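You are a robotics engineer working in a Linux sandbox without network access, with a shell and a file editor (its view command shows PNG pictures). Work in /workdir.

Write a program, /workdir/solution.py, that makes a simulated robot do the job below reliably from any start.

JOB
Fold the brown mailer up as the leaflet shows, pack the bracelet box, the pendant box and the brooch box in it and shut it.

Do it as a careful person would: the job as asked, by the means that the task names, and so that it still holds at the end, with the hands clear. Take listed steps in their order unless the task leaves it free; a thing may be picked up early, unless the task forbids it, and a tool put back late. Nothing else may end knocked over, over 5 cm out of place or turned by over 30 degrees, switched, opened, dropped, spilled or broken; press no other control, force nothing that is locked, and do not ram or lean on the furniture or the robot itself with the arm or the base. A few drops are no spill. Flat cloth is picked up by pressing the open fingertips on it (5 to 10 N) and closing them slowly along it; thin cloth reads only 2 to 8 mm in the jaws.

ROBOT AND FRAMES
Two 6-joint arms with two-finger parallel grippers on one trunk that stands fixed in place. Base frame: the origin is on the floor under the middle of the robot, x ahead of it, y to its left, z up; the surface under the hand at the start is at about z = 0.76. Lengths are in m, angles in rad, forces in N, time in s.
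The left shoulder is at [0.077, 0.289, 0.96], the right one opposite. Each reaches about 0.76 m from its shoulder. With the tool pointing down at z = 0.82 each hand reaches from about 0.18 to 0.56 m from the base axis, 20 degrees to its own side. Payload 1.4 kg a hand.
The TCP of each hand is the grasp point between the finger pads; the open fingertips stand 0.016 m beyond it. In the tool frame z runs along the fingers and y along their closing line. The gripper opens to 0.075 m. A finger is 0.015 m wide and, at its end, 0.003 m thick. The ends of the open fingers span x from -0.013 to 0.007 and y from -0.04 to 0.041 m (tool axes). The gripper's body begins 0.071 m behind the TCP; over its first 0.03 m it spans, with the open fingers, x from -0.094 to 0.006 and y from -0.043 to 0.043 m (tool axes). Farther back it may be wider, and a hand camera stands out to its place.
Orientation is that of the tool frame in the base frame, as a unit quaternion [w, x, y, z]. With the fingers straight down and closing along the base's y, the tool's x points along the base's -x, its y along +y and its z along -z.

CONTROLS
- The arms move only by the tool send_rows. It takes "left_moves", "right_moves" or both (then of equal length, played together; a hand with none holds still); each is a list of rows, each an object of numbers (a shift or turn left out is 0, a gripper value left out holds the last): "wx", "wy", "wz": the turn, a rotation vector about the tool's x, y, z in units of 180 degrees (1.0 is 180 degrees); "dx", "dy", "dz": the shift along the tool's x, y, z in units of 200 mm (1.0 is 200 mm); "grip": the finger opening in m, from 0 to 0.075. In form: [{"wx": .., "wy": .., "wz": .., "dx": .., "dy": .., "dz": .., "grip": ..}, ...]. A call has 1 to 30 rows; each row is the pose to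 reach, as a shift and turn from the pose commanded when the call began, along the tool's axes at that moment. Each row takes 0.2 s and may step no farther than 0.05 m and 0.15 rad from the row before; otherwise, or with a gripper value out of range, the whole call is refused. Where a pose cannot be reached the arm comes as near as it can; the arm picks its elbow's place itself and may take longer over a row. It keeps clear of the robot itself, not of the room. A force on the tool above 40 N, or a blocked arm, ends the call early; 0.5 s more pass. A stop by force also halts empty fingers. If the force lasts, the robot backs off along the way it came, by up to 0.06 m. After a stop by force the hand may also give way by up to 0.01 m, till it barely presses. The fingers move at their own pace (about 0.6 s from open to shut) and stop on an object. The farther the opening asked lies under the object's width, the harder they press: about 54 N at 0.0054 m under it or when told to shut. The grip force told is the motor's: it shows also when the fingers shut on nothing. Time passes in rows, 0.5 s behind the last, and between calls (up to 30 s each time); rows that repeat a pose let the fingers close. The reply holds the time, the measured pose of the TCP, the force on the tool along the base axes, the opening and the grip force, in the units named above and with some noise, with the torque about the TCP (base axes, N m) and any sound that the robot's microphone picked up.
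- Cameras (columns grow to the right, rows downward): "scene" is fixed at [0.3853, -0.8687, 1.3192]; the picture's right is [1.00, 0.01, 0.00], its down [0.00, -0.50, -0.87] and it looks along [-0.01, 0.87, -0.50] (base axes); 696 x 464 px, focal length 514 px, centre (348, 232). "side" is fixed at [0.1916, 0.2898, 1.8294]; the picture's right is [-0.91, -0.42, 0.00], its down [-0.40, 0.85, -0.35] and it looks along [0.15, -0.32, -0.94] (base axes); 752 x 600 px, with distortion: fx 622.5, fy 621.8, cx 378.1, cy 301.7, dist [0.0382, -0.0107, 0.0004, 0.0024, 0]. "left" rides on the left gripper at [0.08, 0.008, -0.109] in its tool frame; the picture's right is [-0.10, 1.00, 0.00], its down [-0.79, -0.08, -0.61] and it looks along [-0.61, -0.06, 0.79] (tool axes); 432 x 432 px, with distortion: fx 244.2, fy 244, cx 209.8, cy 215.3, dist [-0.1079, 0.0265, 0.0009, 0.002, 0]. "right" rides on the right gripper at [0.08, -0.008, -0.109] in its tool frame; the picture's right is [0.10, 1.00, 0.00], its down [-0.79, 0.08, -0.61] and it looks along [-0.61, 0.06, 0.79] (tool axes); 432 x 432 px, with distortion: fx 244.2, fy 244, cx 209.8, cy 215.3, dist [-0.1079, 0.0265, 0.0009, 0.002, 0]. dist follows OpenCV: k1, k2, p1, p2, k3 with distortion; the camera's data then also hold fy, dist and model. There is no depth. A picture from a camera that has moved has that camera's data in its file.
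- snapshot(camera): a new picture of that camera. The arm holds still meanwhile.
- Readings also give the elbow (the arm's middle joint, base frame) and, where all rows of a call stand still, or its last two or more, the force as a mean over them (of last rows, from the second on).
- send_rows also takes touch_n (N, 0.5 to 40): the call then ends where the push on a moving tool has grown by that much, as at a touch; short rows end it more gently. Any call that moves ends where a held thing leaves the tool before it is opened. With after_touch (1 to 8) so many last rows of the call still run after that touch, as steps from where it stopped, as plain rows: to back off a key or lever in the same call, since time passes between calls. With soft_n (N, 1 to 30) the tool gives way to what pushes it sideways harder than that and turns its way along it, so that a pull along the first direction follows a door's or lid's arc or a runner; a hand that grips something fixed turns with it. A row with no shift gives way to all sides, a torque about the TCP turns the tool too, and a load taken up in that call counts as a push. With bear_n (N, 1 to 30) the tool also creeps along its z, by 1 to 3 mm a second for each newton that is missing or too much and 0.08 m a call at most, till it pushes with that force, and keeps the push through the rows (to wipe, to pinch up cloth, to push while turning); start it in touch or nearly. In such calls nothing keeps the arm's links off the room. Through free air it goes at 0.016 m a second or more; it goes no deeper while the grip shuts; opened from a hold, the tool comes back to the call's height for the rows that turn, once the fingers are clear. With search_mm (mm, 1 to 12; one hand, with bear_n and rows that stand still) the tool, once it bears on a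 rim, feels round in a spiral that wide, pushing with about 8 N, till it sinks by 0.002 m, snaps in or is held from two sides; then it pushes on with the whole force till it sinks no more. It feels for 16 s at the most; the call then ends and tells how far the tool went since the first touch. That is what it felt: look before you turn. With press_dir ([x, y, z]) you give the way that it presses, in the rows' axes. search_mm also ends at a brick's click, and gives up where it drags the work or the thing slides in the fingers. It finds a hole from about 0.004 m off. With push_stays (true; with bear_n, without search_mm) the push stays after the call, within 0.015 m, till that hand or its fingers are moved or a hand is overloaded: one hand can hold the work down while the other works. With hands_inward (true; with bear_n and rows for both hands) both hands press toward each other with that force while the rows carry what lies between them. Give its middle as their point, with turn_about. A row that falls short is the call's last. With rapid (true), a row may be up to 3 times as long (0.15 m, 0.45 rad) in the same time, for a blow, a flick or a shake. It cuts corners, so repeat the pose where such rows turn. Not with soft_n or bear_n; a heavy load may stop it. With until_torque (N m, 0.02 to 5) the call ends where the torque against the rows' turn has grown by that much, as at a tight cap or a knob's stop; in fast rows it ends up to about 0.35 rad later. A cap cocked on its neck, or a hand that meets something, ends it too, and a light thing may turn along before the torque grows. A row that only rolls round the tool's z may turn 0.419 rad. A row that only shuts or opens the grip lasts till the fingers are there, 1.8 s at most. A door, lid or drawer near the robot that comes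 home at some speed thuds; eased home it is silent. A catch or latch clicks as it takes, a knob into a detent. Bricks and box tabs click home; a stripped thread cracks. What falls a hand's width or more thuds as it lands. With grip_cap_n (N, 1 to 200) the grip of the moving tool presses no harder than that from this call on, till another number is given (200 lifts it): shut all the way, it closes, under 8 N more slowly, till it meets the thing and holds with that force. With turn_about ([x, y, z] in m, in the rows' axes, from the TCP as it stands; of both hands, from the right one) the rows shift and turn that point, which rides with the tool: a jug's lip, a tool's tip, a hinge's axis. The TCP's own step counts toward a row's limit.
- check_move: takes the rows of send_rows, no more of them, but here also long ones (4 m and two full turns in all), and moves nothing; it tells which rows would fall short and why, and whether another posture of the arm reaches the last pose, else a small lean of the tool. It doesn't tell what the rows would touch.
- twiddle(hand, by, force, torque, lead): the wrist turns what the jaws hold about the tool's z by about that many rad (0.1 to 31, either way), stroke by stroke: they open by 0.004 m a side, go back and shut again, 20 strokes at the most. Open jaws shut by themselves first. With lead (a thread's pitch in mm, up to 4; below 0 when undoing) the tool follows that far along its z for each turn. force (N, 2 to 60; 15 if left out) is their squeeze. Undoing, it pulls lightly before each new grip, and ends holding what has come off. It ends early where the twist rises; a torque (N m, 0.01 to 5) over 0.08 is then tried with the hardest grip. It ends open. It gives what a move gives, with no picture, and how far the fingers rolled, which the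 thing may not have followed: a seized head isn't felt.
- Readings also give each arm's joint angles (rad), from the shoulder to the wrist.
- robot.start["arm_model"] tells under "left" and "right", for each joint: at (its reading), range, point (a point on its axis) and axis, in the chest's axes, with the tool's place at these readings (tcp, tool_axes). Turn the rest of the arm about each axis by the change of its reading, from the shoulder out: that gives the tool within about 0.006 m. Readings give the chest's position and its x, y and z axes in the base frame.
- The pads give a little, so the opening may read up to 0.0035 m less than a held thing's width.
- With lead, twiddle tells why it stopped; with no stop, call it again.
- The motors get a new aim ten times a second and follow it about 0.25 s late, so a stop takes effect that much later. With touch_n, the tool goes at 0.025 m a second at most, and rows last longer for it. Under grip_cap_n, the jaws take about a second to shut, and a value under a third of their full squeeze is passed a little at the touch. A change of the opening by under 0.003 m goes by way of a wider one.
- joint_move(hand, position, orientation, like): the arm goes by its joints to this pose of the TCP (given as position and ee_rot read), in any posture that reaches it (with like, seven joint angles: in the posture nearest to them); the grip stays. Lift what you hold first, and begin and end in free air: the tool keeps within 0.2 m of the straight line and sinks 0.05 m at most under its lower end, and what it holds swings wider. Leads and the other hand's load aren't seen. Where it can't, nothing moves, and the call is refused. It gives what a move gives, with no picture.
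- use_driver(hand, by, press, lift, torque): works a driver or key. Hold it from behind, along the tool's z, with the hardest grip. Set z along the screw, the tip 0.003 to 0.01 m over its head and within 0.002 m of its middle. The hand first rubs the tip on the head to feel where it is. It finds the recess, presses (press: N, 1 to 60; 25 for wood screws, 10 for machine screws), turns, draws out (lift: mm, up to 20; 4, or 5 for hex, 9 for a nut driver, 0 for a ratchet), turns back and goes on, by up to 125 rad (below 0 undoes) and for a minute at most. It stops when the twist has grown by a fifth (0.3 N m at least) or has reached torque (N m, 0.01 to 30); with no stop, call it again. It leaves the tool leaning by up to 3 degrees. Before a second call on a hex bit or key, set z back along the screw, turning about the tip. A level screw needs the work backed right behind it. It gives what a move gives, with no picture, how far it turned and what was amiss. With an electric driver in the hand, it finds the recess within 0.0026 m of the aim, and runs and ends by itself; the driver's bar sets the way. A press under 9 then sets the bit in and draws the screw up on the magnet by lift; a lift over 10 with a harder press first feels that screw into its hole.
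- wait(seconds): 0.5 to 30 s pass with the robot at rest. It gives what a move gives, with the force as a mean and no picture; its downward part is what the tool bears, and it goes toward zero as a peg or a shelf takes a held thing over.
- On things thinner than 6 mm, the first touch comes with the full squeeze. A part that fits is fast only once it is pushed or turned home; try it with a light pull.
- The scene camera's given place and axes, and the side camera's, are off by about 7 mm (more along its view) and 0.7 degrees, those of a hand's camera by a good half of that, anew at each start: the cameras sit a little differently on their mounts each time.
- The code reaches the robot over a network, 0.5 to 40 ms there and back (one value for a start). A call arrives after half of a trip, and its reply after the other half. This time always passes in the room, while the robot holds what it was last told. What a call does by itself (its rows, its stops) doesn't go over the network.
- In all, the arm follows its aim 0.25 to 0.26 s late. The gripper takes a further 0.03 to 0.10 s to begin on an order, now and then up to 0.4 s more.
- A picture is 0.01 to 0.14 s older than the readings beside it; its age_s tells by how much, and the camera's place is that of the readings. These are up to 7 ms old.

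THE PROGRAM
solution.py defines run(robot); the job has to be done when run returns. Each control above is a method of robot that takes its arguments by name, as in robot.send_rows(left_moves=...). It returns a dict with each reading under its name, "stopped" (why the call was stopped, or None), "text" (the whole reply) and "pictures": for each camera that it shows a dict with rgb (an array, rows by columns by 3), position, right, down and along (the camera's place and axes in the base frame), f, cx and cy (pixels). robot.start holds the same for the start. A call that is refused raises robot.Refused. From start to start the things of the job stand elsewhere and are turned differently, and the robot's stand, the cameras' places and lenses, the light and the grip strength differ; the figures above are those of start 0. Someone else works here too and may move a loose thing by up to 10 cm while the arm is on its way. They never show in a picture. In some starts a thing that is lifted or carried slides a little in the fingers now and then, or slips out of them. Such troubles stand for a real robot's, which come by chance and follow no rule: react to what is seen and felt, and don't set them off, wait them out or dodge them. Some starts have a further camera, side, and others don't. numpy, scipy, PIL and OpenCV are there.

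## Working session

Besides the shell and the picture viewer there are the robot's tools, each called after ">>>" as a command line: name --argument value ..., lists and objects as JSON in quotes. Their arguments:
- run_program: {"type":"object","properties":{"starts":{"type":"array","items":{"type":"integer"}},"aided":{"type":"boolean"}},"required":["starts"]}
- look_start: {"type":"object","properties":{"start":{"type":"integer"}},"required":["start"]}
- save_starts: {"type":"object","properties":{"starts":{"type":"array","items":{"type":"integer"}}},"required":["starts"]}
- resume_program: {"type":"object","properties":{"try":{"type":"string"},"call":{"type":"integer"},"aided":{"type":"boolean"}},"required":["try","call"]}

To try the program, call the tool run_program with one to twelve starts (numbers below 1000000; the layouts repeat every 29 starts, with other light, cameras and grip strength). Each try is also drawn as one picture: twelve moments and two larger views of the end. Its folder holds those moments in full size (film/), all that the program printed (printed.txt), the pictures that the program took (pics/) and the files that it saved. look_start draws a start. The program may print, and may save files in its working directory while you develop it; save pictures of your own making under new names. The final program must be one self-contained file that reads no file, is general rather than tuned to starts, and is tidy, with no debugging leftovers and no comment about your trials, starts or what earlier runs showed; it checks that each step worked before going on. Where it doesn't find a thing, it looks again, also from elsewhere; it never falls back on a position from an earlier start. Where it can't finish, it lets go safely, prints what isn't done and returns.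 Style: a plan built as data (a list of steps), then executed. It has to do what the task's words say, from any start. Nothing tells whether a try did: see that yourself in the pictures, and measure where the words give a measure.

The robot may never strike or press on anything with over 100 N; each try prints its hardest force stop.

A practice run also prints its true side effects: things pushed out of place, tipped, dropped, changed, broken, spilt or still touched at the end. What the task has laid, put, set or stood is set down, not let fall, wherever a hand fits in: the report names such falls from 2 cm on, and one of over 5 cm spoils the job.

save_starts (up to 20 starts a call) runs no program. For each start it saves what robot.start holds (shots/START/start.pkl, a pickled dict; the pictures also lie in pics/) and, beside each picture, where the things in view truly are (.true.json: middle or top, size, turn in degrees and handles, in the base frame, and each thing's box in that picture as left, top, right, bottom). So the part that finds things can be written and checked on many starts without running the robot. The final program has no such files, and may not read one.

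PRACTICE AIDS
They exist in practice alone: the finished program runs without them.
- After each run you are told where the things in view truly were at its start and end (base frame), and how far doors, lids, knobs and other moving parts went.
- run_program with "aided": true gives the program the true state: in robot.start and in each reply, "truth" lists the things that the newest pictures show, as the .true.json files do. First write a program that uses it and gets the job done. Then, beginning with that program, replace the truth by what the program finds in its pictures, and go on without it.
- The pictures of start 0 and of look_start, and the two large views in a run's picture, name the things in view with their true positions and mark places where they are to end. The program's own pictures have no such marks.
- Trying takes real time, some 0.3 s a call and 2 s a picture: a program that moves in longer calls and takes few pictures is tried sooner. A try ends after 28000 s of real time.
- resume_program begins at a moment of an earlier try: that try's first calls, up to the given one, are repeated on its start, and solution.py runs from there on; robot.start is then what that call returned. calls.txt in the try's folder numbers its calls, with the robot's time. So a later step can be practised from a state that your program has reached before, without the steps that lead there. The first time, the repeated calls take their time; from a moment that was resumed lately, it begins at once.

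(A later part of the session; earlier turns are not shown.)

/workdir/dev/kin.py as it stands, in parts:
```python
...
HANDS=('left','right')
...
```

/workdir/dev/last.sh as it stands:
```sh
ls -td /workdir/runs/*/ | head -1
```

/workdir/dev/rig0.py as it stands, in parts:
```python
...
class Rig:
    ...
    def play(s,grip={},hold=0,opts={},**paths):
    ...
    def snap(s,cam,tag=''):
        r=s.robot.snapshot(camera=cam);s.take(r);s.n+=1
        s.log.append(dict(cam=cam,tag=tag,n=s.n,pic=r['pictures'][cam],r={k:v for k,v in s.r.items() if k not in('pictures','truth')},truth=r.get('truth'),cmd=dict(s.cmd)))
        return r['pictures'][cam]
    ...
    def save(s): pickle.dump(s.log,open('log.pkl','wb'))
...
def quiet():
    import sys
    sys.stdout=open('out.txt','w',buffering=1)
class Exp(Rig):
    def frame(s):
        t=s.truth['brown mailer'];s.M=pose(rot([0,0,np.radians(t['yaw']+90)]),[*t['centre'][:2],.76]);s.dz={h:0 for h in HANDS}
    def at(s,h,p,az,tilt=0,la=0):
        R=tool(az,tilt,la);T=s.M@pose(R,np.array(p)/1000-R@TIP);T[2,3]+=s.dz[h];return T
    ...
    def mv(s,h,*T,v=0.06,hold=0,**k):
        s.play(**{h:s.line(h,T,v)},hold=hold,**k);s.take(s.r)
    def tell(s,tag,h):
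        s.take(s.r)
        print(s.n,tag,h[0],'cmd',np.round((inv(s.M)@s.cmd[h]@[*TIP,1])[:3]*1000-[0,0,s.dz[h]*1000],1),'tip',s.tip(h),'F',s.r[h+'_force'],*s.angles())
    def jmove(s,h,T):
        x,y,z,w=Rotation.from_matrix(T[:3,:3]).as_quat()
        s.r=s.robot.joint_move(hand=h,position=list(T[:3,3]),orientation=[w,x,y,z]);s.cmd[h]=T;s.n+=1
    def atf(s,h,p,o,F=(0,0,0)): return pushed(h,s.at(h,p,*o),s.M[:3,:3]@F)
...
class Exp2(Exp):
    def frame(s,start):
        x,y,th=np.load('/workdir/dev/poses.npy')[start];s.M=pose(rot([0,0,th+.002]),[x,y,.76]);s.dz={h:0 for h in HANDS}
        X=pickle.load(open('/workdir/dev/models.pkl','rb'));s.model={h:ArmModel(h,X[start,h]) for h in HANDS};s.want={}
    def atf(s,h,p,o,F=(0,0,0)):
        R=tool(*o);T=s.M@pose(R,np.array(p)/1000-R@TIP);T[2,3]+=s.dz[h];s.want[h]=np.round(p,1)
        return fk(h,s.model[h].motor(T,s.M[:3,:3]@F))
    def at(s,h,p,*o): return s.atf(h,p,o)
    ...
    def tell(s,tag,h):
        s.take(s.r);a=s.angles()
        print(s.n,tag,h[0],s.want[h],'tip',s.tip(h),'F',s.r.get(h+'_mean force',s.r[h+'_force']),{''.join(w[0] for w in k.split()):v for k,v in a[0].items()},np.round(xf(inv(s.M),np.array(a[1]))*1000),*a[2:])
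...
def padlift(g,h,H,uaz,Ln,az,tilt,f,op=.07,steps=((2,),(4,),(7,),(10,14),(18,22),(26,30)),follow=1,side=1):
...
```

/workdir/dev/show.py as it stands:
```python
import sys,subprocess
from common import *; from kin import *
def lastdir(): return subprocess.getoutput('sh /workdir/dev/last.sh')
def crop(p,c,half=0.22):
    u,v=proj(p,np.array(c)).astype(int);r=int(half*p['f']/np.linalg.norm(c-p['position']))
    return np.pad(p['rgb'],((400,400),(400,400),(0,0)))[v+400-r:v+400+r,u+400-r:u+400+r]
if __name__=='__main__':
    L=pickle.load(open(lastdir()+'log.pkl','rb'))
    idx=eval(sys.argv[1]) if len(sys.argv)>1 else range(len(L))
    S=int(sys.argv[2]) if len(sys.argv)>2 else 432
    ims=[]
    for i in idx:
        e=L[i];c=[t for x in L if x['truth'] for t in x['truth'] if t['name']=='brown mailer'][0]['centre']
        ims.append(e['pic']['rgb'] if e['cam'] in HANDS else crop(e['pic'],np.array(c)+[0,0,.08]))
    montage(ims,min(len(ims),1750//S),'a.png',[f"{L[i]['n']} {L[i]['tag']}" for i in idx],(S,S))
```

>>> run_program --starts '[5]' --aided true

```text
start 5: the program ran to its end; ended at 27 s after 25 calls; force stops 0; side effects: sample mailer is still touched; picture: runs/014_start5/film.png
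truly, at the start (base frame, m): brown mailer middle [0.383, 0.129, 0.761], turned -98.0 degrees; bracelet box middle [0.332, -0.202, 0.769], turned 156.0 degrees; brown mailer inside top [0.387, 0.128, 0.763], turned -98.0 degrees; pendant box middle [0.534, -0.173, 0.769], turned -10.0 degrees; brooch box middle [0.64, -0.115, 0.769], turned -15.0 degrees; brown mailer right front ear middle [0.264, 0.009, 0.761], turned to -0.0 degrees (shut 90.0, open 0.0); brown mailer front wall middle [0.282, 0.143, 0.761], turned to 0.0 degrees (shut 90.0, open 0.0); brown mailer right outer wall middle [0.363, -0.014, 0.761], turned to 0.0 degrees (shut 90.0, open 0.0); brown mailer right wall top middle [0.357, -0.052, 0.761], turned to 0.0 degrees (shut 90.0, open 0.0); brown mailer right inner wall middle [0.352, -0.09, 0.761], turned to 0.0 degrees (shut 90.0, open 0.0); brown mailer left front ear middle [0.302, 0.277, 0.761], turned to -0.0 degrees (shut 90.0, open 0.0); brown mailer right back ear middle [0.464, -0.019, 0.761], turned to 0.0 degrees (shut 90.0, open 0.0); brown mailer back wall middle [0.484, 0.115, 0.761], turned to -0.0 degrees (shut 90.0, open 0.0); brown mailer left outer wall middle [0.403, 0.272, 0.761], turned to 0.0 degrees (shut 90.0, open 0.0); brown mailer left wall top middle [0.408, 0.31, 0.761], turned to 0.0 degrees (shut 90.0, open 0.0); brown mailer left back ear middle [0.501, 0.249, 0.761], turned to 0.0 degrees (shut 90.0, open 0.0)
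truly, at the end (base frame, m): brown mailer middle [0.383, 0.129, 0.761], turned -98.0 degrees; bracelet box middle [0.332, -0.202, 0.769], turned 156.0 degrees; brown mailer inside top [0.387, 0.128, 0.763], turned -98.0 degrees; pendant box middle [0.534, -0.173, 0.769], turned -10.0 degrees; brooch box middle [0.64, -0.115, 0.769], turned -15.0 degrees; brown mailer front wall middle [0.282, 0.143, 0.761], turned to 0.0 degrees (shut 90.0, open 0.0); brown mailer right front ear middle [0.264, 0.009, 0.764], turned to 4.1 degrees (shut 90.0, open 0.0); brown mailer right wall top middle [0.357, -0.052, 0.762], turned to -0.0 degrees (shut 90.0, open 0.0); brown mailer right outer wall middle [0.362, -0.014, 0.762], turned to 0.0 degrees (shut 90.0, open 0.0); brown mailer right inner wall middle [0.352, -0.09, 0.762], turned to -0.0 degrees (shut 90.0, open 0.0); brown mailer left front ear middle [0.302, 0.277, 0.762], turned to 0.0 degrees (shut 90.0, open 0.0); brown mailer left outer wall middle [0.403, 0.272, 0.761], turned to 0.0 degrees (shut 90.0, open 0.0); brown mailer back wall middle [0.484, 0.115, 0.762], turned to -0.0 degrees (shut 90.0, open 0.0); brown mailer left wall top middle [0.408, 0.31, 0.762], turned to -0.0 degrees (shut 90.0, open 0.0); brown mailer left back ear middle [0.501, 0.249, 0.761], turned to 0.0 degrees (shut 90.0, open 0.0); brown mailer right back ear middle [0.463, -0.019, 0.762], turned to -0.0 degrees (shut 90.0, open 0.0)
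truly, parts that move: brown mailer right front ear turns from 90 (shut) to 0 (open) degrees: -0 at the start, -0 to 17.7 on the way, 4.1 at the end; brown mailer front wall turns from 90 (shut) to 0 (open) degrees: 0 at the start, 0 to 0 on the way, 0 at the end; brown mailer right outer wall turns from 90 (shut) to 0 (open) degrees: 0 at the start, 0 to 0 on the way, 0 at the end; brown mailer right wall top turns from 90 (shut) to 0 (open) degrees: 0 at the start, 0 to 0 on the way, -0 at the end; brown mailer right inner wall turns from 90 (shut) to 0 (open) degrees: 0 at the start, 0 to 0 on the way, -0 at the end; brown mailer left front ear turns from 90 (shut) to 0 (open) degrees: -0 at the start, -0 to -0 on the way, 0 at the end; brown mailer right back ear turns from 90 (shut) to 0 (open) degrees: 0 at the start, 0 to 0 on the way, -0 at the end; brown mailer back wall turns from 90 (shut) to 0 (open) degrees: -0 at the start, -0 to -0 on the way, -0 at the end
```

```bash
cd /workdir/dev; cat $(sh last.sh)out.txt; python3 show.py "[0,1]" 600
```

```text
3 press l [-50  20   3] tip [-54.7  22.6   0.3] F [-0.83, 0.39, 27.31] {} [0. 0. 1.] -98.0 0
-- [ -85. -105.    0.] 0 6 7 0.06
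11 touch -0.6 r [ -85.  -174.5   -2.5] tip [ -84.  -175.1   -0.3] F [0.78, 0.74, 2.38] {} [0. 0. 1.] -98.0 0
12 near r [ -85.  -162.5    0. ] tip [ -84.  -164.6    0.2] F [0.0, -2.4, 0.6] {} [0. 0. 1.] -98.0 0
13 push r [ -85.  -163.5    0. ] tip [ -84.8 -163.2   -0. ] F [0.7, -3.1, 1.7] {} [0. 0. 1.] -98.0 0
15 lift r [ -85.  -163.4    4.1] tip [ -84.8 -162.9    4.5] F [0.4, -5.8, -0.8] {'rfe': 4.4} [0. 0. 1.] -98.0 0
16 lift r [ -85.  -162.9    8.1] tip [ -85.  -162.6    9. ] F [-0.7, -3.9, -0.7] {'rfe': 8.3} [0. 0. 1.] -98.0 0
17 lift r [ -85.  -161.2   16.1] tip [ -84.9 -160.7   17.7] F [-1.9, -5.4, 0.3] {'rfe': 16.4} [0. 0. 1.] -98.0 0
  ** 18 {'right hand out of reach, approached as far as the arm can': 'row 2 (row 2: the arm would meet the other arm; short by 0.004 m and 0.087 rad)'}
18 lift r [ -85.  -158.4   23.8] tip [ -85.1 -160.5   19. ] F [-0.8, -5.3, 1.5] {'rfe': 17.6} [0. 0. 1.] -98.0 0
  ** 19 {'right hand out of reach, approached as far as the arm can': 'row 1 (row 1: the arm would meet the other arm; short by 0.002 m and 0.052 rad)'}
19 lift r [ -85.  -154.6   31. ] tip [ -85.2 -160.4   19. ] F [-0.2, -5.6, 0.3] {'rfe': 17.6} [0. 0. 1.] -98.0 0
!! reach right -0.09745480806206208
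  ** 20 {'right hand out of reach, approached as far as the arm can': 'row 1 (row 1: the arm would meet the other arm; short by 0.002 m and 0.052 rad)'}
20 lift r [ -85.  -149.8   37.6] tip [ -85.2 -160.4   19. ] F [-0.4, -5.3, 1.7] {'rfe': 17.7} [0. 0. 1.] -98.0 0
!! reach right -0.42990532665039893
  ** 21 {'right hand out of reach, approached as far as the arm can': 'row 1 (row 1: the arm would meet the other arm; short by 0.001 m and 0.07 rad)'}
21 lift r [ -85.  -142.6   44.8] tip [ -85.2 -160.5   19.1] F [0.2, -4.8, 1.1] {'rfe': 17.6} [0. 0. 1.] -98.0 0
!! reach right -0.5377216983482376
  ** 22 {'right hand out of reach, approached as far as the arm can': 'row 1 (row 1: the arm would meet the other arm; short by 0.004 m and 0.035 rad)'}
22 lift r [ -85.  -134.2   50.7] tip [ -85.5 -160.6   19.4] F [0.1, -3.5, 0.4] {'rfe': 17.6} [0. 0. 1.] -98.0 0
!! reach right -0.6140514708782059
24 off r [ -85.  -143.2   66.3] tip [ -80.7 -167.7   30.2] F [1.8, 0.6, 0.4] {'rfe': 4.1} [0. 0. 1.] -98.0 0
!! reach right -0.31194613121968096
25 away r [ -85.  -181.5   95. ] tip [ -65.1 -187.8   53.4] F [0.6, 0.5, 0.4] {'rfe': 4.1} [0. 0. 1.] -98.0 0
```

View /workdir/tmp/a.png

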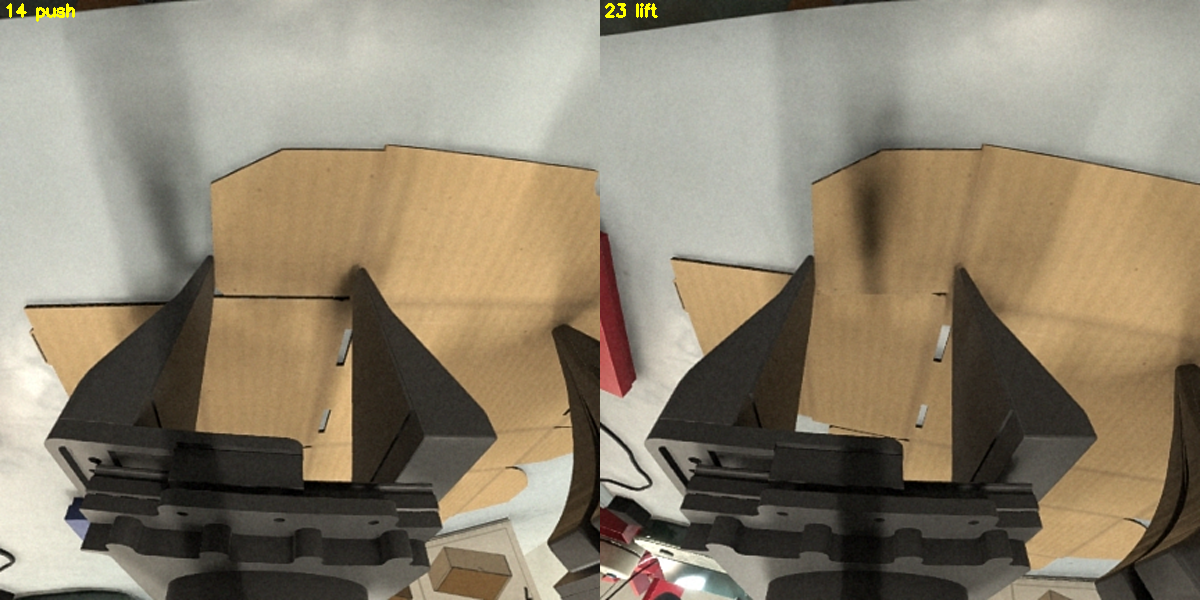

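```bash
cd /workdir; cat >> dev/rig0.py <<'E'
def pushfold(g,h,H,uaz,r,o,a0,tops,back=50,wait=0):
    u=np.array([np.cos(np.radians(uaz)),np.sin(np.radians(uaz)),0]);H=np.array([*H,1.4]);n=np.array([0,0,1.])
    def arc(a,r):
        d=u*np.cos(np.radians(a))+n*np.sin(np.radians(a));return g.atf(h,H+r*d,o)
    g.grip[h]=0;g.mv(h,arc(a0,r+35),arc(a0,r));last=a0
    for top in tops:
        g.mv(h,*[arc(a,r) for a in np.linspace(last,top,6)],hold=2);g.tell('fold %d'%top,h)
        last=max(a0,top-back)
        g.mv(h,*[arc(a,r) for a in np.linspace(top,last,6)],hold=2);g.tell('back',h)
    for i in range(wait):
        g.r=g.robot.wait(seconds=10);g.n+=1;g.tell('wait',h)
    g.mv(h,arc(last,r+35))
E
cat > solution.py <<'E'
import sys; sys.path.insert(0,'/workdir/dev')
from rig0 import *
def run(robot):
    quiet();g=Exp2(robot);g.frame(5);L,R=HANDS
    g.play(grip={L:0,R:0})
    oL=(0,25,-90)
    g.jmove(L,g.at(L,[-50,90,80],*oL))
    g.mv(L,g.atf(L,[-50,90,3],oL),g.atf(L,[-50,90,2],oL,[0,0,-18]),hold=2);g.tell('press',L)
    try:
        g.jmove(R,g.at(R,[-80,-200,120],0))
        padlift(g,R,[-85,-105],-90,61.5,0,10,7,op=.04,steps=((4,8),(12,16),(20,24),(28,32),(36,40),(45,50)),follow=0)
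        pushfold(g,R,[-85,-105],-90,45,(0,40,90),25,(80,100,120,140),wait=3)
        g.snap(R)
        g.jmove(R,g.at(R,[0,-230,120],0))
        padlift(g,R,[0,-170],-90,84.5,0,10,8,op=.04,steps=((4,8),(12,16),(20,24),(28,32),(36,40),(45,50)),follow=0)
    finally: g.save()
E
```

```text
(no output)
```

>>> run_program --starts '[5]' --aided true

```text
start 5: the program ran to its end; ended at 98 s after 57 calls; force stops 0; side effects: sample mailer is still touched; picture: runs/015_start5/film.png
truly, at the start (base frame, m): brown mailer middle [0.383, 0.129, 0.761], turned -98.0 degrees; bracelet box middle [0.332, -0.202, 0.769], turned 156.0 degrees; brown mailer inside top [0.387, 0.128, 0.763], turned -98.0 degrees; pendant box middle [0.534, -0.173, 0.769], turned -10.0 degrees; brooch box middle [0.64, -0.115, 0.769], turned -15.0 degrees; brown mailer right front ear middle [0.264, 0.009, 0.761], turned to -0.0 degrees (shut 90.0, open 0.0); brown mailer front wall middle [0.282, 0.143, 0.761], turned to 0.0 degrees (shut 90.0, open 0.0); brown mailer right outer wall middle [0.363, -0.014, 0.761], turned to 0.0 degrees (shut 90.0, open 0.0); brown mailer right wall top middle [0.357, -0.052, 0.761], turned to 0.0 degrees (shut 90.0, open 0.0); brown mailer right inner wall middle [0.352, -0.09, 0.761], turned to 0.0 degrees (shut 90.0, open 0.0); brown mailer left front ear middle [0.302, 0.277, 0.761], turned to -0.0 degrees (shut 90.0, open 0.0); brown mailer right back ear middle [0.464, -0.019, 0.761], turned to 0.0 degrees (shut 90.0, open 0.0); brown mailer back wall middle [0.484, 0.115, 0.761], turned to -0.0 degrees (shut 90.0, open 0.0); brown mailer left outer wall middle [0.403, 0.272, 0.761], turned to 0.0 degrees (shut 90.0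, open 0.0); brown mailer left wall top middle [0.408, 0.31, 0.761], turned to 0.0 degrees (shut 90.0, open 0.0); brown mailer left back ear middle [0.501, 0.249, 0.761], turned to 0.0 degrees (shut 90.0, open 0.0)
truly, at the end (base frame, m): brown mailer middle [0.382, 0.129, 0.761], turned -98.0 degrees; bracelet box middle [0.332, -0.202, 0.769], turned 156.0 degrees; brown mailer inside top [0.386, 0.128, 0.763], turned -98.0 degrees; pendant box middle [0.534, -0.173, 0.769], turned -10.0 degrees; brooch box middle [0.64, -0.115, 0.769], turned -15.0 degrees; brown mailer left front ear middle [0.301, 0.276, 0.762], turned to 0.0 degrees (shut 90.0, open 0.0); brown mailer left outer wall middle [0.402, 0.271, 0.762], turned to 0.0 degrees (shut 90.0, open 0.0); brown mailer left wall top middle [0.408, 0.31, 0.762], turned to -0.0 degrees (shut 90.0, open 0.0); brown mailer front wall middle [0.281, 0.143, 0.762], turned to 0.0 degrees (shut 90.0, open 0.0); brown mailer right inner wall middle [0.35, -0.09, 0.762], turned to -0.4 degrees (shut 90.0, open 0.0); brown mailer right wall top middle [0.356, -0.052, 0.762], turned to -0.5 degrees (shut 90.0, open 0.0); brown mailer left inner wall middle [0.413, 0.347, 0.762], turned to -0.0 degrees (shut 90.0, open 0.0); brown mailer right outer wall middle [0.361, -0.014, 0.762], turned to 0.4 degrees (shut 90.0, open 0.0); brown mailer left back ear middle [0.5, 0.248, 0.761], turned to 0.0 degrees (shut 90.0, open 0.0); brown mailer back wall middle [0.483, 0.114, 0.762], turned to -0.0 degrees (shut 90.0, open 0.0); brown mailer right back ear middle [0.462, -0.019, 0.762], turned to -0.0 degrees (shut 90.0, open 0.0)
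truly, parts that move: brown mailer right front ear turns from 90 (shut) to 0 (open) degrees: -0 at the start, -0 to 20.4 on the way, 4.7 at the end; brown mailer front wall turns from 90 (shut) to 0 (open) degrees: 0 at the start, 0 to 0 on the way, 0 at the end; brown mailer right outer wall turns from 90 (shut) to 0 (open) degrees: 0 at the start, 0 to 3.3 on the way, 0.4 at the end; brown mailer right wall top turns from 90 (shut) to 0 (open) degrees: 0 at the start, -0.5 to 9 on the way, -0.5 at the end; brown mailer right inner wall turns from 90 (shut) to 0 (open) degrees: 0 at the start, -0.4 to 8.7 on the way, -0.4 at the end; brown mailer left front ear turns from 90 (shut) to 0 (open) degrees: -0 at the start, -0 to -0 on the way, 0 at the end; brown mailer right back ear turns from 90 (shut) to 0 (open) degrees: 0 at the start, 0 to 0 on the way, -0 at the end; brown mailer back wall turns from 90 (shut) to 0 (open) degrees: -0 at the start, -0 to -0 on the way, -0 at the end
```

```bash
cd /workdir/dev; cat $(sh last.sh)out.txt
```

```text
3 press l [-50  90   2] tip [-50.5  92.3   0.2] F [2.39, 1.18, 21.68] {} [0. 0. 1.] -98.0 0
-- [ -85. -105.    0.] 0 10 7 0.04
11 touch -0.6 r [ -85.  -174.5   -2.5] tip [ -83.9 -175.1   -0.3] F [-0.56, -0.75, 3.24] {} [0. 0. 1.] -98.0 0
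12 near r [ -85.  -162.5    0. ] tip [ -84.5 -164.9    0.2] F [-0.4, -1.0, 0.5] {} [0. 0. 1.] -98.0 0
13 push r [ -85.  -163.5    0. ] tip [ -85.3 -163.1    0.6] F [-1.0, -4.3, 0.1] {} [-1. -0.  1.] -98.0 0
15 lift r [ -85.  -162.9    8.1] tip [ -85.6 -162.8    7. ] F [-0.9, -3.0, -1.9] {'rfe': 5.5} [-1. -0.  1.] -98.0 0
16 lift r [ -85.  -161.2   16.1] tip [ -85.9 -161.5   15.5] F [-0.1, -2.7, 0.5] {'rfe': 13.5} [-1. -0.  1.] -98.0 0
17 lift r [ -85.  -158.4   23.8] tip [ -85.9 -159.5   22.4] F [-0.6, -4.4, -0.1] {'rfe': 20.4} [-1. -0.  1.] -98.0 0
18 lift r [ -85.  -154.6   31. ] tip [ -83.4 -146.4   31.2] F [0.3, -0.7, -1.1] {'rfe': 4.6} [-1. -0.  1.] -98.0 0
19 lift r [ -85.  -149.8   37.6] tip [ -81.8 -139.3   36.8] F [-1.7, -0.1, 0.9] {'rfe': 4.6} [-1. -0.  1.] -98.0 0
20 lift r [ -85.  -142.6   44.8] tip [ -82.  -134.3   43.2] F [-0.9, -1.0, -0.4] {'rfe': 4.6} [-1. -0.  1.] -98.0 0
22 off r [ -85.  -154.2   58.6] tip [ -85.5 -153.1   58.1] F [0.2, 1.0, 0.3] {'rfe': 4.6} [-1. -0.  1.] -98.0 0
23 away r [ -85.  -181.5   95. ] tip [ -85.  -181.3   94.3] F [-0.3, 2.2, 0.2] {'rfe': 4.6} [-1. -0.  1.] -98.0 0
25 fold 80 r [ -85.  -112.8   45.7] tip [ -84.1 -113.8   46.8] F [-0.73, -0.84, 0.23] {'rfe': 4.6} [-1. -0.  1.] -98.0 0
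26 back r [ -85.  -144.    23.9] tip [ -84.6 -143.3   24.6] F [-0.64, -0.2, 0.52] {'rfe': 4.6} [-1. -0.  1.] -98.0 0
27 fold 100 r [-85.  -97.2  45.7] tip [-85.  -97.4  46.8] F [-0.42, -0.93, 0.4] {'rfe': 4.6} [-1. -0.  1.] -98.0 0
28 back r [ -85.  -133.9   35.9] tip [ -85.  -134.5   35.9] F [0.73, 0.32, 0.04] {'rfe': 4.6} [-1. -0.  1.] -98.0 0
29 fold 120 r [-85.  -82.5  40.4] tip [-86.1 -83.7  40.7] F [-0.74, -0.49, 0.17] {'rfe': 4.6} [-1. -0.  1.] -98.0 0
30 back r [ -85.  -120.4   43.7] tip [ -85.6 -121.2   42.8] F [0.75, 0.24, -0.57] {'rfe': 4.6} [-1. -0.  1.] -98.0 0
31 fold 140 r [-85.  -70.5  30.3] tip [-84.  -71.7  29.9] F [-0.74, -0.68, 0.49] {'rfe': 4.6} [-1. -0.  1.] -98.0 0
32 back r [ -85.  -105.    46.4] tip [ -82.8 -104.6   46.2] F [0.3, 0.42, -0.56] {'rfe': 4.6} [-1. -0.  1.] -98.0 0
33 wait r [ -85.  -105.    46.4] tip [ -82.8 -104.6   46.4] F [0.11, 0.27, -0.26] {'rfe': 4.6} [-1. -0.  1.] -98.0 0
34 wait r [ -85.  -105.    46.4] tip [ -82.7 -104.5   46.5] F [0.06, 0.19, -0.24] {'rfe': 4.6} [-1. -0.  1.] -98.0 0
35 wait r [ -85.  -105.    46.4] tip [ -82.7 -104.5   46.7] F [0.05, 0.22, -0.17] {'rfe': 4.6} [-1. -0.  1.] -98.0 0
-- [   0. -170.    0.] 0 10 8 0.04
45 touch -0.3 r [   0.  -262.5   -2.5] tip [   0.6 -263.3   -0.6] F [-1.23, -0.91, 5.1] {'rfe': 4.6} [-1. -0.  1.] -98.0 0
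46 near r [   0.  -250.5    0. ] tip [   0.7 -252.8   -0.5] F [0.0, -1.2, 0.6] {'rfe': 4.6} [-1. -0.  1.] -98.0 0
47 push r [   0.  -251.5    0. ] tip [   0.1 -250.9    0.1] F [0.3, -7.3, 1.8] {'rfe': 4.6} [-1. -0.  1.] -98.0 0
49 lift r [   0.  -250.7   11.3] tip [  -0.  -250.4   10.3] F [0.1, -5.8, -0.1] {'rfe': 4.6, 'row': 2.1, 'rwt': 1.9, 'riw': 1.7} [-1. -0.  1.] -98.0 0
50 lift r [   0.  -248.3   22.5] tip [  -0.2 -248.7   21.4] F [-0.1, -7.0, -0.2] {'rfe': 4.7, 'row': 3.2, 'rwt': 5.2, 'riw': 5.0} [-1. -0.  1.] -98.0 0
51 lift r [   0.  -244.5   33.1] tip [  -0.1 -246.4   31.1] F [0.5, -5.6, 0.5] {'rfe': 4.7, 'row': 3.3, 'rwt': 9.0, 'riw': 8.7} [-1. -0.  1.] -98.0 0
52 lift r [   0.  -239.1   43.2] tip [  -1.3 -229.9   42.1] F [-0.2, 1.0, -0.3] {'rfe': 4.7} [-1. -0.  1.] -98.0 0
53 lift r [   0.  -232.4   52.4] tip [   1.3 -219.6   51.6] F [-0.7, -0.7, -1.0] {'rfe': 4.7} [-1. -0.  1.] -98.0 0
54 lift r [   0.  -222.4   62.4] tip [   1.4 -213.2   60.6] F [-0.8, -0.4, -0.4] {'rfe': 4.7} [-1. -0.  1.] -98.0 0
56 off r [   0.  -234.    76.2] tip [  -0.9 -233.1   75.9] F [-0.4, 0.7, 0.0] {'rfe': 4.7} [-1. -0.  1.] -98.0 0
57 away r [   0.  -269.5   95. ] tip [   1.3 -268.7   95.1] F [1.2, 0.4, 0.9] {'rfe': 4.7} [-1. -0.  1.] -98.0 0
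```

```bash
cd /workdir; cat > solution.py <<'E'
import sys; sys.path.insert(0,'/workdir/dev')
from rig0 import *
def run(robot):
    quiet();g=Exp2(robot);g.frame(5);L,R=HANDS
    g.play(grip={L:0,R:0})
    oL=(0,25,-90)
    g.jmove(L,g.at(L,[-50,90,80],*oL))
    g.mv(L,g.atf(L,[-50,90,3],oL),g.atf(L,[-50,90,2],oL,[0,-5,-22]),hold=2);g.tell('press',L)
    try:
        g.jmove(R,g.at(R,[-80,-200,120],0))
        padlift(g,R,[-85,-105],-90,61.5,0,8,14,op=.04,steps=((4,8),(12,16),(20,24),(28,32),(36,40),(45,50)),follow=0.3)
        pushfold(g,R,[-85,-105],-90,45,(0,40,90),12,(80,100,120,140),wait=2)
        g.snap(R)
        g.jmove(R,g.at(R,[0,-230,120],0))
        padlift(g,R,[0,-180],-90,74.5,0,8,14,op=.04,steps=((4,8),(12,16),(20,24),(28,32),(36,40),(45,50)),follow=0.3)
    finally: g.save()
E
```

```text
(no output)
```

>>> run_program --starts '[5]' --aided true

```text
start 5: the program ran to its end; ended at 89 s after 56 calls; force stops 0; side effects: sample mailer is still touched; picture: runs/016_start5/film.png
truly, at the start (base frame, m): brown mailer middle [0.383, 0.129, 0.761], turned -98.0 degrees; bracelet box middle [0.332, -0.202, 0.769], turned 156.0 degrees; brown mailer inside top [0.387, 0.128, 0.763], turned -98.0 degrees; pendant box middle [0.534, -0.173, 0.769], turned -10.0 degrees; brooch box middle [0.64, -0.115, 0.769], turned -15.0 degrees; brown mailer right front ear middle [0.264, 0.009, 0.761], turned to -0.0 degrees (shut 90.0, open 0.0); brown mailer front wall middle [0.282, 0.143, 0.761], turned to 0.0 degrees (shut 90.0, open 0.0); brown mailer right outer wall middle [0.363, -0.014, 0.761], turned to 0.0 degrees (shut 90.0, open 0.0); brown mailer right wall top middle [0.357, -0.052, 0.761], turned to 0.0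 degrees (shut 90.0, open 0.0); brown mailer right inner wall middle [0.352, -0.09, 0.761], turned to 0.0 degrees (shut 90.0, open 0.0); brown mailer left front ear middle [0.302, 0.277, 0.761], turned to -0.0 degrees (shut 90.0, open 0.0); brown mailer right back ear middle [0.464, -0.019, 0.761], turned to 0.0 degrees (shut 90.0, open 0.0); brown mailer back wall middle [0.484, 0.115, 0.761], turned to -0.0 degrees (shut 90.0, open 0.0); brown mailer left outer wall middle [0.403, 0.272, 0.761], turned to 0.0 degrees (shut 90.0, open 0.0); brown mailer left wall top middle [0.408, 0.31, 0.761], turned to 0.0 degrees (shut 90.0, open 0.0); brown mailer left back ear middle [0.501, 0.249, 0.761], turned to 0.0 degrees (shut 90.0, open 0.0)
truly, at the end (base frame, m): brown mailer middle [0.379, 0.127, 0.761], turned -99.0 degrees; bracelet box middle [0.332, -0.202, 0.769], turned 156.0 degrees; brown mailer inside top [0.383, 0.126, 0.763], turned -99.0 degrees; pendant box middle [0.534, -0.173, 0.769], turned -10.0 degrees; brooch box middle [0.64, -0.115, 0.769], turned -15.0 degrees; brown mailer left front ear middle [0.301, 0.276, 0.762], turned to 0.0 degrees (shut 90.0, open 0.0); brown mailer left outer wall middle [0.402, 0.269, 0.762], turned to 0.0 degrees (shut 90.0, open 0.0); brown mailer left wall top middle [0.408, 0.307, 0.762], turned to -0.0 degrees (shut 90.0, open 0.0); brown mailer right inner wall middle [0.343, -0.091, 0.767], turned to 10.2 degrees (shut 90.0, open 0.0); brown mailer front wall middle [0.278, 0.143, 0.761], turned to 0.0 degrees (shut 90.0, open 0.0); brown mailer right wall top middle [0.349, -0.054, 0.762], turned to -1.7 degrees (shut 90.0, open 0.0); brown mailer left inner wall middle [0.414, 0.345, 0.762], turned to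 -0.0 degrees (shut 90.0, open 0.0); brown mailer right outer wall middle [0.356, -0.015, 0.762], turned to 0.1 degrees (shut 90.0, open 0.0); brown mailer left back ear middle [0.5, 0.244, 0.761], turned to 0.0 degrees (shut 90.0, open 0.0); brown mailer back wall middle [0.48, 0.11, 0.762], turned to -0.0 degrees (shut 90.0, open 0.0); brown mailer right back ear middle [0.456, -0.023, 0.762], turned to -0.0 degrees (shut 90.0, open 0.0)
truly, parts that move: brown mailer right front ear turns from 90 (shut) to 0 (open) degrees: -0 at the start, -0 to 137.3 on the way, 70.6 at the end; brown mailer front wall turns from 90 (shut) to 0 (open) degrees: 0 at the start, 0 to 0.3 on the way, 0 at the end; brown mailer right outer wall turns from 90 (shut) to 0 (open) degrees: 0 at the start, 0 to 2.7 on the way, 0.1 at the end; brown mailer right wall top turns from 90 (shut) to 0 (open) degrees: 0 at the start, -1.7 to 14.8 on the way, -1.7 at the end; brown mailer right inner wall turns from 90 (shut) to 0 (open) degrees: 0 at the start, 0 to 33.3 on the way, 10.2 at the end; brown mailer left front ear turns from 90 (shut) to 0 (open) degrees: -0 at the start, -0 to -0 on the way, 0 at the end; brown mailer right back ear turns from 90 (shut) to 0 (open) degrees: 0 at the start, 0 to 0 on the way, -0 at the end; brown mailer back wall turns from 90 (shut) to 0 (open) degrees: -0 at the start, -0 to -0 on the way, -0 at the end
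```

```bash
cd /workdir/dev; cat $(sh last.sh)out.txt
```

```text
3 press l [-50  90   2] tip [-51.4  90.4  -0.1] F [2.61, 5.52, 24.68] {} [0. 0. 1.] -98.0 0
-- [ -85. -105.    0.] 0 8 14 0.04
11 touch -0.7 r [ -85.  -174.5   -2.5] tip [ -84.1 -174.6   -0.4] F [-0.25, -0.91, 3.26] {} [-1. -0.  1.] -98.0 0
12 near r [ -85.  -162.5    0. ] tip [ -84.9 -165.2    0.1] F [-0.3, -1.2, 0.8] {} [-1. -0.  1.] -98.0 0
13 push r [ -85.  -163.5    0. ] tip [ -88.2 -161.3    1.4] F [-2.1, -7.6, -1.3] {} [-2. -1.  1.] -98.0 0
15 lift r [ -85.  -162.9    8.1] tip [ -91.  -160.4   10.7] F [-0.4, -7.1, 1.0] {'rfe': 9.0} [-3. -1.  1.] -99.0 0
16 lift r [ -85.  -161.2   16.1] tip [ -91.2 -158.8   19.6] F [-2.6, -8.5, 2.0] {'rfe': 17.7} [-3. -1.  1.] -99.0 0
17 lift r [ -85.  -158.4   23.8] tip [ -91.3 -156.7   25.6] F [-1.6, -8.4, 3.3] {'rfe': 23.8} [-3. -1.  1.] -99.0 0
18 lift r [ -85.  -154.6   31. ] tip [ -91.1 -153.9   31.6] F [-2.5, -7.2, 2.5] {'rfe': 30.2} [-3. -1.  1.] -99.0 0
19 lift r [ -85.  -149.8   37.6] tip [ -91.6 -150.7   36.8] F [-2.3, -7.2, 2.7] {'rfe': 35.6} [-3. -1.  1.] -99.0 0
20 lift r [ -85.  -142.6   44.8] tip [ -90.9 -146.2   42.6] F [-2.1, -6.0, 3.5] {'rfe': 43.1} [-3. -1.  1.] -99.0 0
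22 off r [ -85.  -154.2   58.6] tip [ -84.9 -153.1   57.9] F [1.0, 1.9, 0.6] {'rfe': 16.4} [-3. -1.  1.] -99.0 0
23 away r [ -85.  -181.5   95. ] tip [ -85.1 -181.5   93.8] F [-0.7, 0.4, -0.8] {'rfe': 16.4} [-3. -1.  1.] -99.0 0
25 fold 80 r [ -85.  -112.8   45.7] tip [ -85.7 -119.1   42.7] F [-0.43, -1.32, 0.28] {'rfe': 71.6} [-4. -1.  1.] -99.0 0
26 back r [ -85.  -144.    23.9] tip [ -84.9 -143.2   24.7] F [-0.17, 0.28, 0.35] {'rfe': 41.8} [-4. -1.  1.] -99.0 0
27 fold 100 r [-85.  -97.2  45.7] tip [-86.4 -99.4  44.9] F [-0.69, -1.54, 0.64] {'rfe': 96.8} [-4. -1.  1.] -99.0 0
28 back r [ -85.  -133.9   35.9] tip [ -85.4 -134.    35.6] F [0.24, 0.1, -0.35] {'rfe': 54.6} [-4. -1.  1.] -99.0 0
29 fold 120 r [-85.  -82.5  40.4] tip [-86.  -83.3  40.4] F [-0.5, -1.33, 1.11] {'rfe': 118.1} [-3. -2.  1.] -99.0 0
30 back r [ -85.  -120.4   43.7] tip [ -85.6 -120.7   42.6] F [0.53, 0.33, -0.55] {'rfe': 71.4} [-3. -2.  1.] -99.0 0
31 fold 140 r [-85.  -70.5  30.3] tip [-84.7 -72.   30.8] F [-0.83, -0.91, 1.12] {'rfe': 137.3} [-3. -2.  1.] -99.0 0
32 back r [ -85.  -105.    46.4] tip [ -83.3 -104.4   46. ] F [0.27, 0.51, -0.84] {'rfe': 92.4} [-3. -2.  1.] -99.0 0
33 wait r [ -85.  -105.    46.4] tip [ -83.1 -104.4   46.2] F [0.05, -0.08, -0.34] {'rfe': 92.6} [-3. -2.  1.] -99.0 0
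34 wait r [ -85.  -105.    46.4] tip [ -83.2 -104.4   46.4] F [0.03, -0.15, -0.12] {'rfe': 92.8} [-3. -2.  1.] -99.0 0
-- [   0. -180.    0.] 0 8 14 0.04
44 touch -0.8 r [   0.  -262.5   -2.5] tip [   0.6 -262.7   -0.6] F [-0.55, -1.32, 5.12] {'rfe': 70.7} [-3. -2.  1.] -99.0 0
45 near r [   0.  -250.5    0. ] tip [  -0.5 -255.3   -0.2] F [-0.4, -2.2, 2.5] {'rfe': 70.7} [-3. -2.  1.] -99.0 0
46 push r [   0.  -251.5    0. ] tip [  -1.4 -251.6    1.2] F [1.3, -10.9, 0.0] {'rfe': 70.7} [-3. -2.  1.] -99.0 0
48 lift r [   0.  -250.8   10. ] tip [  -2.  -251.2   12. ] F [0.5, -12.0, 0.9] {'rfe': 70.7, 'row': 2.7, 'rwt': 1.9, 'riw': 1.7} [-3. -2.  1.] -99.0 0
49 lift r [   0.  -248.7   19.7] tip [  -1.9 -249.1   21.2] F [-0.4, -11.5, 1.6] {'rfe': 70.7, 'rwt': 8.3, 'riw': 8.6} [-3. -2.  1.] -99.0 0
50 lift r [   0.  -245.3   29.1] tip [  -2.  -246.6   29.1] F [0.8, -10.2, 2.3] {'rfe': 70.7, 'rwt': 11.4, 'riw': 11.8} [-3. -2.  1.] -99.0 0
51 lift r [   0.  -240.6   37.9] tip [  -2.2 -242.2   38. ] F [0.4, -10.0, 3.8] {'rfe': 70.7, 'rwt': 14.8, 'riw': 16.7} [-3. -2.  1.] -99.0 0
52 lift r [   0.  -234.8   46. ] tip [  -2.  -237.5   45.6] F [-1.6, -9.1, 3.1] {'rfe': 70.7, 'rwt': 14.8, 'riw': 24.6} [-3. -2.  1.] -99.0 0
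53 lift r [   0.  -226.    54.8] tip [  -1.8 -230.5   53. ] F [-1.4, -7.5, 4.1] {'rfe': 70.7, 'rwt': 14.8, 'riw': 33.3} [-3. -2.  1.] -99.0 0
55 off r [   0.  -237.5   68.6] tip [   0.6 -237.2   68.6] F [0.3, -0.6, 0.4] {'rfe': 70.6, 'rwt': -1.7, 'riw': 10.2} [-3. -2.  1.] -99.0 0
56 away r [   0.  -269.5   95. ] tip [   1.4 -269.9   95. ] F [2.1, 1.2, -0.2] {'rfe': 70.6, 'rwt': -1.7, 'riw': 10.2} [-3. -2.  1.] -99.0 0
```

```bash
cd /workdir; cat >> dev/rig0.py <<'E'
def pushfold(g,h,H,uaz,r,o,a0,tops):
    u=np.array([np.cos(np.radians(uaz)),np.sin(np.radians(uaz)),0]);H=np.array([*H,1.4]);n=np.array([0,0,1.])
    def arc(a,r):
        d=u*np.cos(np.radians(a))+n*np.sin(np.radians(a));return g.atf(h,H+r*d,o)
    g.grip[h]=0;g.mv(h,arc(a0,r+35))
    for top,w in tops:
        g.mv(h,*[arc(a,r) for a in np.linspace(a0,top,8)],hold=1,v=.1)
        if w: g.r=g.robot.wait(seconds=w);g.n+=1
        g.tell('fold %d %d'%(top,w),h)
        g.mv(h,*[arc(a,r) for a in np.linspace(top,a0,8)],arc(a0,r+35),hold=1,v=.1);g.tell('back',h)
        if w>10: g.r=g.robot.wait(seconds=w);g.n+=1;g.tell('later',h)
E
cat > solution.py <<'E'
import sys; sys.path.insert(0,'/workdir/dev')
from rig0 import *
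def run(robot):
    quiet();g=Exp2(robot);g.frame(5);L,R=HANDS
    g.play(grip={L:0,R:0})
    oL=(0,25,-90)
    g.jmove(L,g.at(L,[-50,90,80],*oL))
    g.mv(L,g.atf(L,[-50,90,3],oL),g.atf(L,[-50,90,2],oL,[3,-3,-22]),hold=2);g.tell('press',L)
    try:
        g.jmove(R,g.at(R,[-80,-200,120],0))
        padlift(g,R,[-85,-105],-90,61.5,0,8,12,op=.04,steps=((4,8,12,16,20,24,28,32,36,40,45,50),),follow=0.3)
        pushfold(g,R,[-85,-105],-90,45,(0,40,90),8,((70,0),(70,0),(70,5),(70,20),(100,0),(100,2),(100,20),(140,0),(140,2),(140,20),(165,0),(165,5)))
    finally: g.save()
E
```

```text
(no output)
```

>>> run_program --starts '[5]' --aided true

```text
start 5: the program ran to its end; ended at 227 s after 53 calls; force stops 0; side effects: sample mailer is still touched; picture: runs/017_start5/film.png
truly, at the start (base frame, m): brown mailer middle [0.383, 0.129, 0.761], turned -98.0 degrees; bracelet box middle [0.332, -0.202, 0.769], turned 156.0 degrees; brown mailer inside top [0.387, 0.128, 0.763], turned -98.0 degrees; pendant box middle [0.534, -0.173, 0.769], turned -10.0 degrees; brooch box middle [0.64, -0.115, 0.769], turned -15.0 degrees; brown mailer right front ear middle [0.264, 0.009, 0.761], turned to -0.0 degrees (shut 90.0, open 0.0); brown mailer front wall middle [0.282, 0.143, 0.761], turned to 0.0 degrees (shut 90.0, open 0.0); brown mailer right outer wall middle [0.363, -0.014, 0.761], turned to 0.0 degrees (shut 90.0, open 0.0); brown mailer right wall top middle [0.357, -0.052, 0.761], turned to 0.0 degrees (shut 90.0, open 0.0); brown mailer right inner wall middle [0.352, -0.09, 0.761], turned to 0.0 degrees (shut 90.0, open 0.0); brown mailer left front ear middle [0.302, 0.277, 0.761], turned to -0.0 degrees (shut 90.0,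 open 0.0); brown mailer right back ear middle [0.464, -0.019, 0.761], turned to 0.0 degrees (shut 90.0, open 0.0); brown mailer back wall middle [0.484, 0.115, 0.761], turned to -0.0 degrees (shut 90.0, open 0.0); brown mailer left outer wall middle [0.403, 0.272, 0.761], turned to 0.0 degrees (shut 90.0, open 0.0); brown mailer left wall top middle [0.408, 0.31, 0.761], turned to 0.0 degrees (shut 90.0, open 0.0); brown mailer left back ear middle [0.501, 0.249, 0.761], turned to 0.0 degrees (shut 90.0, open 0.0)
truly, at the end (base frame, m): brown mailer middle [0.38, 0.126, 0.761], turned -99.0 degrees; bracelet box middle [0.332, -0.202, 0.769], turned 156.0 degrees; brown mailer inside top [0.384, 0.126, 0.763], turned -99.0 degrees; pendant box middle [0.534, -0.173, 0.769], turned -10.0 degrees; brooch box middle [0.64, -0.115, 0.769], turned -15.0 degrees; brown mailer left front ear middle [0.301, 0.275, 0.762], turned to 0.1 degrees (shut 90.0, open 0.0); brown mailer left outer wall middle [0.402, 0.269, 0.762], turned to 0.1 degrees (shut 90.0, open 0.0); brown mailer right wall top middle [0.352, -0.054, 0.762], turned to -0.0 degrees (shut 90.0, open 0.0); brown mailer right inner wall middle [0.346, -0.092, 0.762], turned to -0.0 degrees (shut 90.0, open 0.0); brown mailer right front ear middle [0.265, 0.042, 0.791], turned to 97.1 degrees (shut 90.0, open 0.0); brown mailer right outer wall middle [0.358, -0.016, 0.762], turned to -0.0 degrees (shut 90.0, open 0.0); brown mailer left wall top middle [0.408, 0.307, 0.762], turned to -0.0 degrees (shut 90.0, open 0.0); brown mailer front wall middle [0.28, 0.142, 0.762], turned to 0.0 degrees (shut 90.0, open 0.0); brown mailer left inner wall middle [0.414, 0.345, 0.762], turned to -0.0 degrees (shut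 90.0, open 0.0); brown mailer left back ear middle [0.5, 0.244, 0.761], turned to 0.0 degrees (shut 90.0, open 0.0); brown mailer back wall middle [0.481, 0.111, 0.762], turned to -0.0 degrees (shut 90.0, open 0.0)
truly, parts that move: brown mailer right front ear turns from 90 (shut) to 0 (open) degrees: -0 at the start, -0 to 164 on the way, 97.1 at the end; brown mailer front wall turns from 90 (shut) to 0 (open) degrees: 0 at the start, 0 to 0.3 on the way, 0 at the end; brown mailer right outer wall turns from 90 (shut) to 0 (open) degrees: 0 at the start, 0 to 0.1 on the way, -0 at the end; brown mailer right wall top turns from 90 (shut) to 0 (open) degrees: 0 at the start, 0 to 0 on the way, -0 at the end; brown mailer right inner wall turns from 90 (shut) to 0 (open) degrees: 0 at the start, 0 to 0 on the way, -0 at the end; brown mailer left front ear turns from 90 (shut) to 0 (open) degrees: -0 at the start, -0 to 0.1 on the way, 0.1 at the end; brown mailer right back ear turns from 90 (shut) to 0 (open) degrees: 0 at the start, 0 to 0 on the way, 0 at the end; brown mailer back wall turns from 90 (shut) to 0 (open) degrees: -0 at the start, -0 to -0 on the way, -0 at the end
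```

```bash
cd /workdir/dev; cat $(sh last.sh)out.txt
```

```text
3 press l [-50  90   2] tip [-48.9  91.6   0.1] F [0.39, 3.18, 23.44] {} [0. 0. 1.] -98.0 0
-- [ -85. -105.    0.] 0 8 12 0.04
11 touch -0.7 r [ -85.  -174.5   -2.5] tip [ -83.7 -174.7   -0.4] F [-0.21, -0.79, 3.07] {} [0. 0. 1.] -98.0 0
12 near r [ -85.  -162.5    0. ] tip [ -84.3 -164.7    0.1] F [-0.1, -1.6, 1.2] {} [0. 0. 1.] -98.0 0
13 push r [ -85.  -163.5    0. ] tip [ -85.6 -162.     1. ] F [-0.3, -7.3, -0.2] {} [-1. -0.  1.] -98.0 0
15 lift r [ -85.  -142.6   44.8] tip [ -88.8 -146.3   42.6] F [-1.0, -5.7, 2.1] {'rfe': 43.2} [-2. -1.  1.] -99.0 0
17 off r [ -85.  -154.2   58.6] tip [ -84.  -152.9   57.9] F [0.3, -0.9, 0.3] {'rfe': 16.6} [-2. -1.  1.] -99.0 0
18 away r [ -85.  -181.5   95. ] tip [ -84.2 -181.3   94.4] F [1.1, 1.6, -0.7] {'rfe': 16.6} [-2. -1.  1.] -99.0 0
20 fold 70 0 r [ -85.  -120.4   43.7] tip [ -85.  -123.4   40.3] F [-0.3, 0.1, -0.8] {'rfe': 65.0} [-3. -1.  1.] -99.0 0
21 back r [ -85.  -184.2   12.5] tip [ -85.3 -182.7   11.8] F [0.5, -0.3, -0.9] {'rfe': 30.4} [-3. -1.  1.] -99.0 0
22 fold 70 0 r [ -85.  -120.4   43.7] tip [ -85.8 -122.    41.4] F [0.2, -1.5, -0.7] {'rfe': 67.5} [-3. -1.  1.] -99.0 0
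23 back r [ -85.  -184.2   12.5] tip [ -82.2 -183.3   11.8] F [0.0, 0.9, -1.1] {'rfe': 32.9} [-3. -1.  1.] -99.0 0
25 fold 70 5 r [ -85.  -120.4   43.7] tip [ -84.8 -122.1   41.6] F [-0.27, -1.37, 0.13] {'rfe': 67.8} [-3. -1.  1.] -99.0 0
26 back r [ -85.  -184.2   12.5] tip [ -83.8 -183.8   11.9] F [-0.1, -0.1, -0.5] {'rfe': 37.6} [-3. -1.  1.] -99.0 0
28 fold 70 20 r [ -85.  -120.4   43.7] tip [ -84.9 -122.2   42.8] F [-0.1, -1.06, -0.21] {'rfe': 68.7} [-3. -1.  1.] -99.0 0
29 back r [ -85.  -184.2   12.5] tip [ -85.6 -184.6   12. ] F [0.7, 0.1, 0.4] {'rfe': 38.8} [-3. -1.  1.] -99.0 0
30 later r [ -85.  -184.2   12.5] tip [ -85.7 -184.7   12.2] F [0.18, 0.11, -0.38] {'rfe': 38.8} [-2. -2.  1.] -99.0 0
31 fold 100 0 r [-85.  -97.2  45.7] tip [ -85.6 -101.2   44.9] F [-0.4, -2.3, 0.7] {'rfe': 95.4} [-2. -2.  1.] -99.0 0
32 back r [ -85.  -184.2   12.5] tip [ -84.9 -184.9   11.6] F [-0.1, 0.8, -0.5] {'rfe': 47.1} [-2. -2.  1.] -99.0 0
34 fold 100 2 r [-85.  -97.2  45.7] tip [-86.2 -98.6  45.5] F [-0.36, -1.38, 0.41] {'rfe': 98.7} [-2. -2.  1.] -99.0 0
35 back r [ -85.  -184.2   12.5] tip [ -84.  -185.    11.4] F [-0.2, -0.6, -0.4] {'rfe': 54.4} [-2. -2.  1.] -99.0 0
37 fold 100 20 r [-85.  -97.2  45.7] tip [-84.5 -97.8  45.1] F [-0.34, -1.06, 0.48] {'rfe': 100.4} [-2. -2.  1.] -99.0 0
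38 back r [ -85.  -184.2   12.5] tip [ -82.7 -183.9   12. ] F [-0.3, 0.2, 0.9] {'rfe': 58.5} [-2. -2.  1.] -99.0 0
39 later r [ -85.  -184.2   12.5] tip [ -83.  -184.1   11.9] F [0.06, 0.07, 0.01] {'rfe': 58.5} [-2. -2.  1.] -99.0 0
40 fold 140 0 r [-85.  -70.5  30.3] tip [-85.5 -71.4  30.8] F [0.8, 0.0, 0.7] {'rfe': 138.4} [-2. -2.  1.] -99.0 0
41 back r [ -85.  -184.2   12.5] tip [ -86.  -184.4   11.5] F [-0.1, 0.7, 0.0] {'rfe': 70.4} [-2. -2.  1.] -99.0 0
43 fold 140 2 r [-85.  -70.5  30.3] tip [-85.  -70.6  31.3] F [-0.13, -1.11, 0.78] {'rfe': 138.6} [-2. -2.  1.] -99.0 0
44 back r [ -85.  -184.2   12.5] tip [ -84.1 -182.5   11.6] F [-0.1, 0.6, -1.2] {'rfe': 78.8} [-2. -2.  1.] -99.0 0
46 fold 140 20 r [-85.  -70.5  30.3] tip [-85.2 -70.7  29.6] F [-0.27, -1.0, 0.65] {'rfe': 140.6} [-2. -2.  1.] -99.0 0
47 back r [ -85.  -184.2   12.5] tip [ -83.5 -183.8   11.5] F [-0.7, 0.6, 0.2] {'rfe': 83.8} [-2. -2.  1.] -99.0 0
48 later r [ -85.  -184.2   12.5] tip [ -83.6 -183.9   11.7] F [0.21, 0.2, -0.43] {'rfe': 83.7} [-2. -3.  1.] -99.0 0
49 fold 165 0 r [-85.  -61.5  13. ] tip [-85.2 -62.1  14.4] F [0.4, -0.7, 1.2] {'rfe': 164.0} [-2. -3.  1.] -99.0 0
50 back r [ -85.  -184.2   12.5] tip [ -83.2 -183.6   10.9] F [0.1, -0.1, -0.6] {'rfe': 89.1} [-2. -3.  1.] -99.0 0
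52 fold 165 5 r [-85.  -61.5  13. ] tip [-85.  -60.5  15.2] F [-0.28, -0.84, 0.72] {'rfe': 163.6} [-2. -3.  1.] -99.0 0
53 back r [ -85.  -184.2   12.5] tip [ -82.6 -182.7   12.9] F [0.1, -0.4, -0.2] {'rfe': 97.1} [-2. -3.  1.] -99.0 0
```

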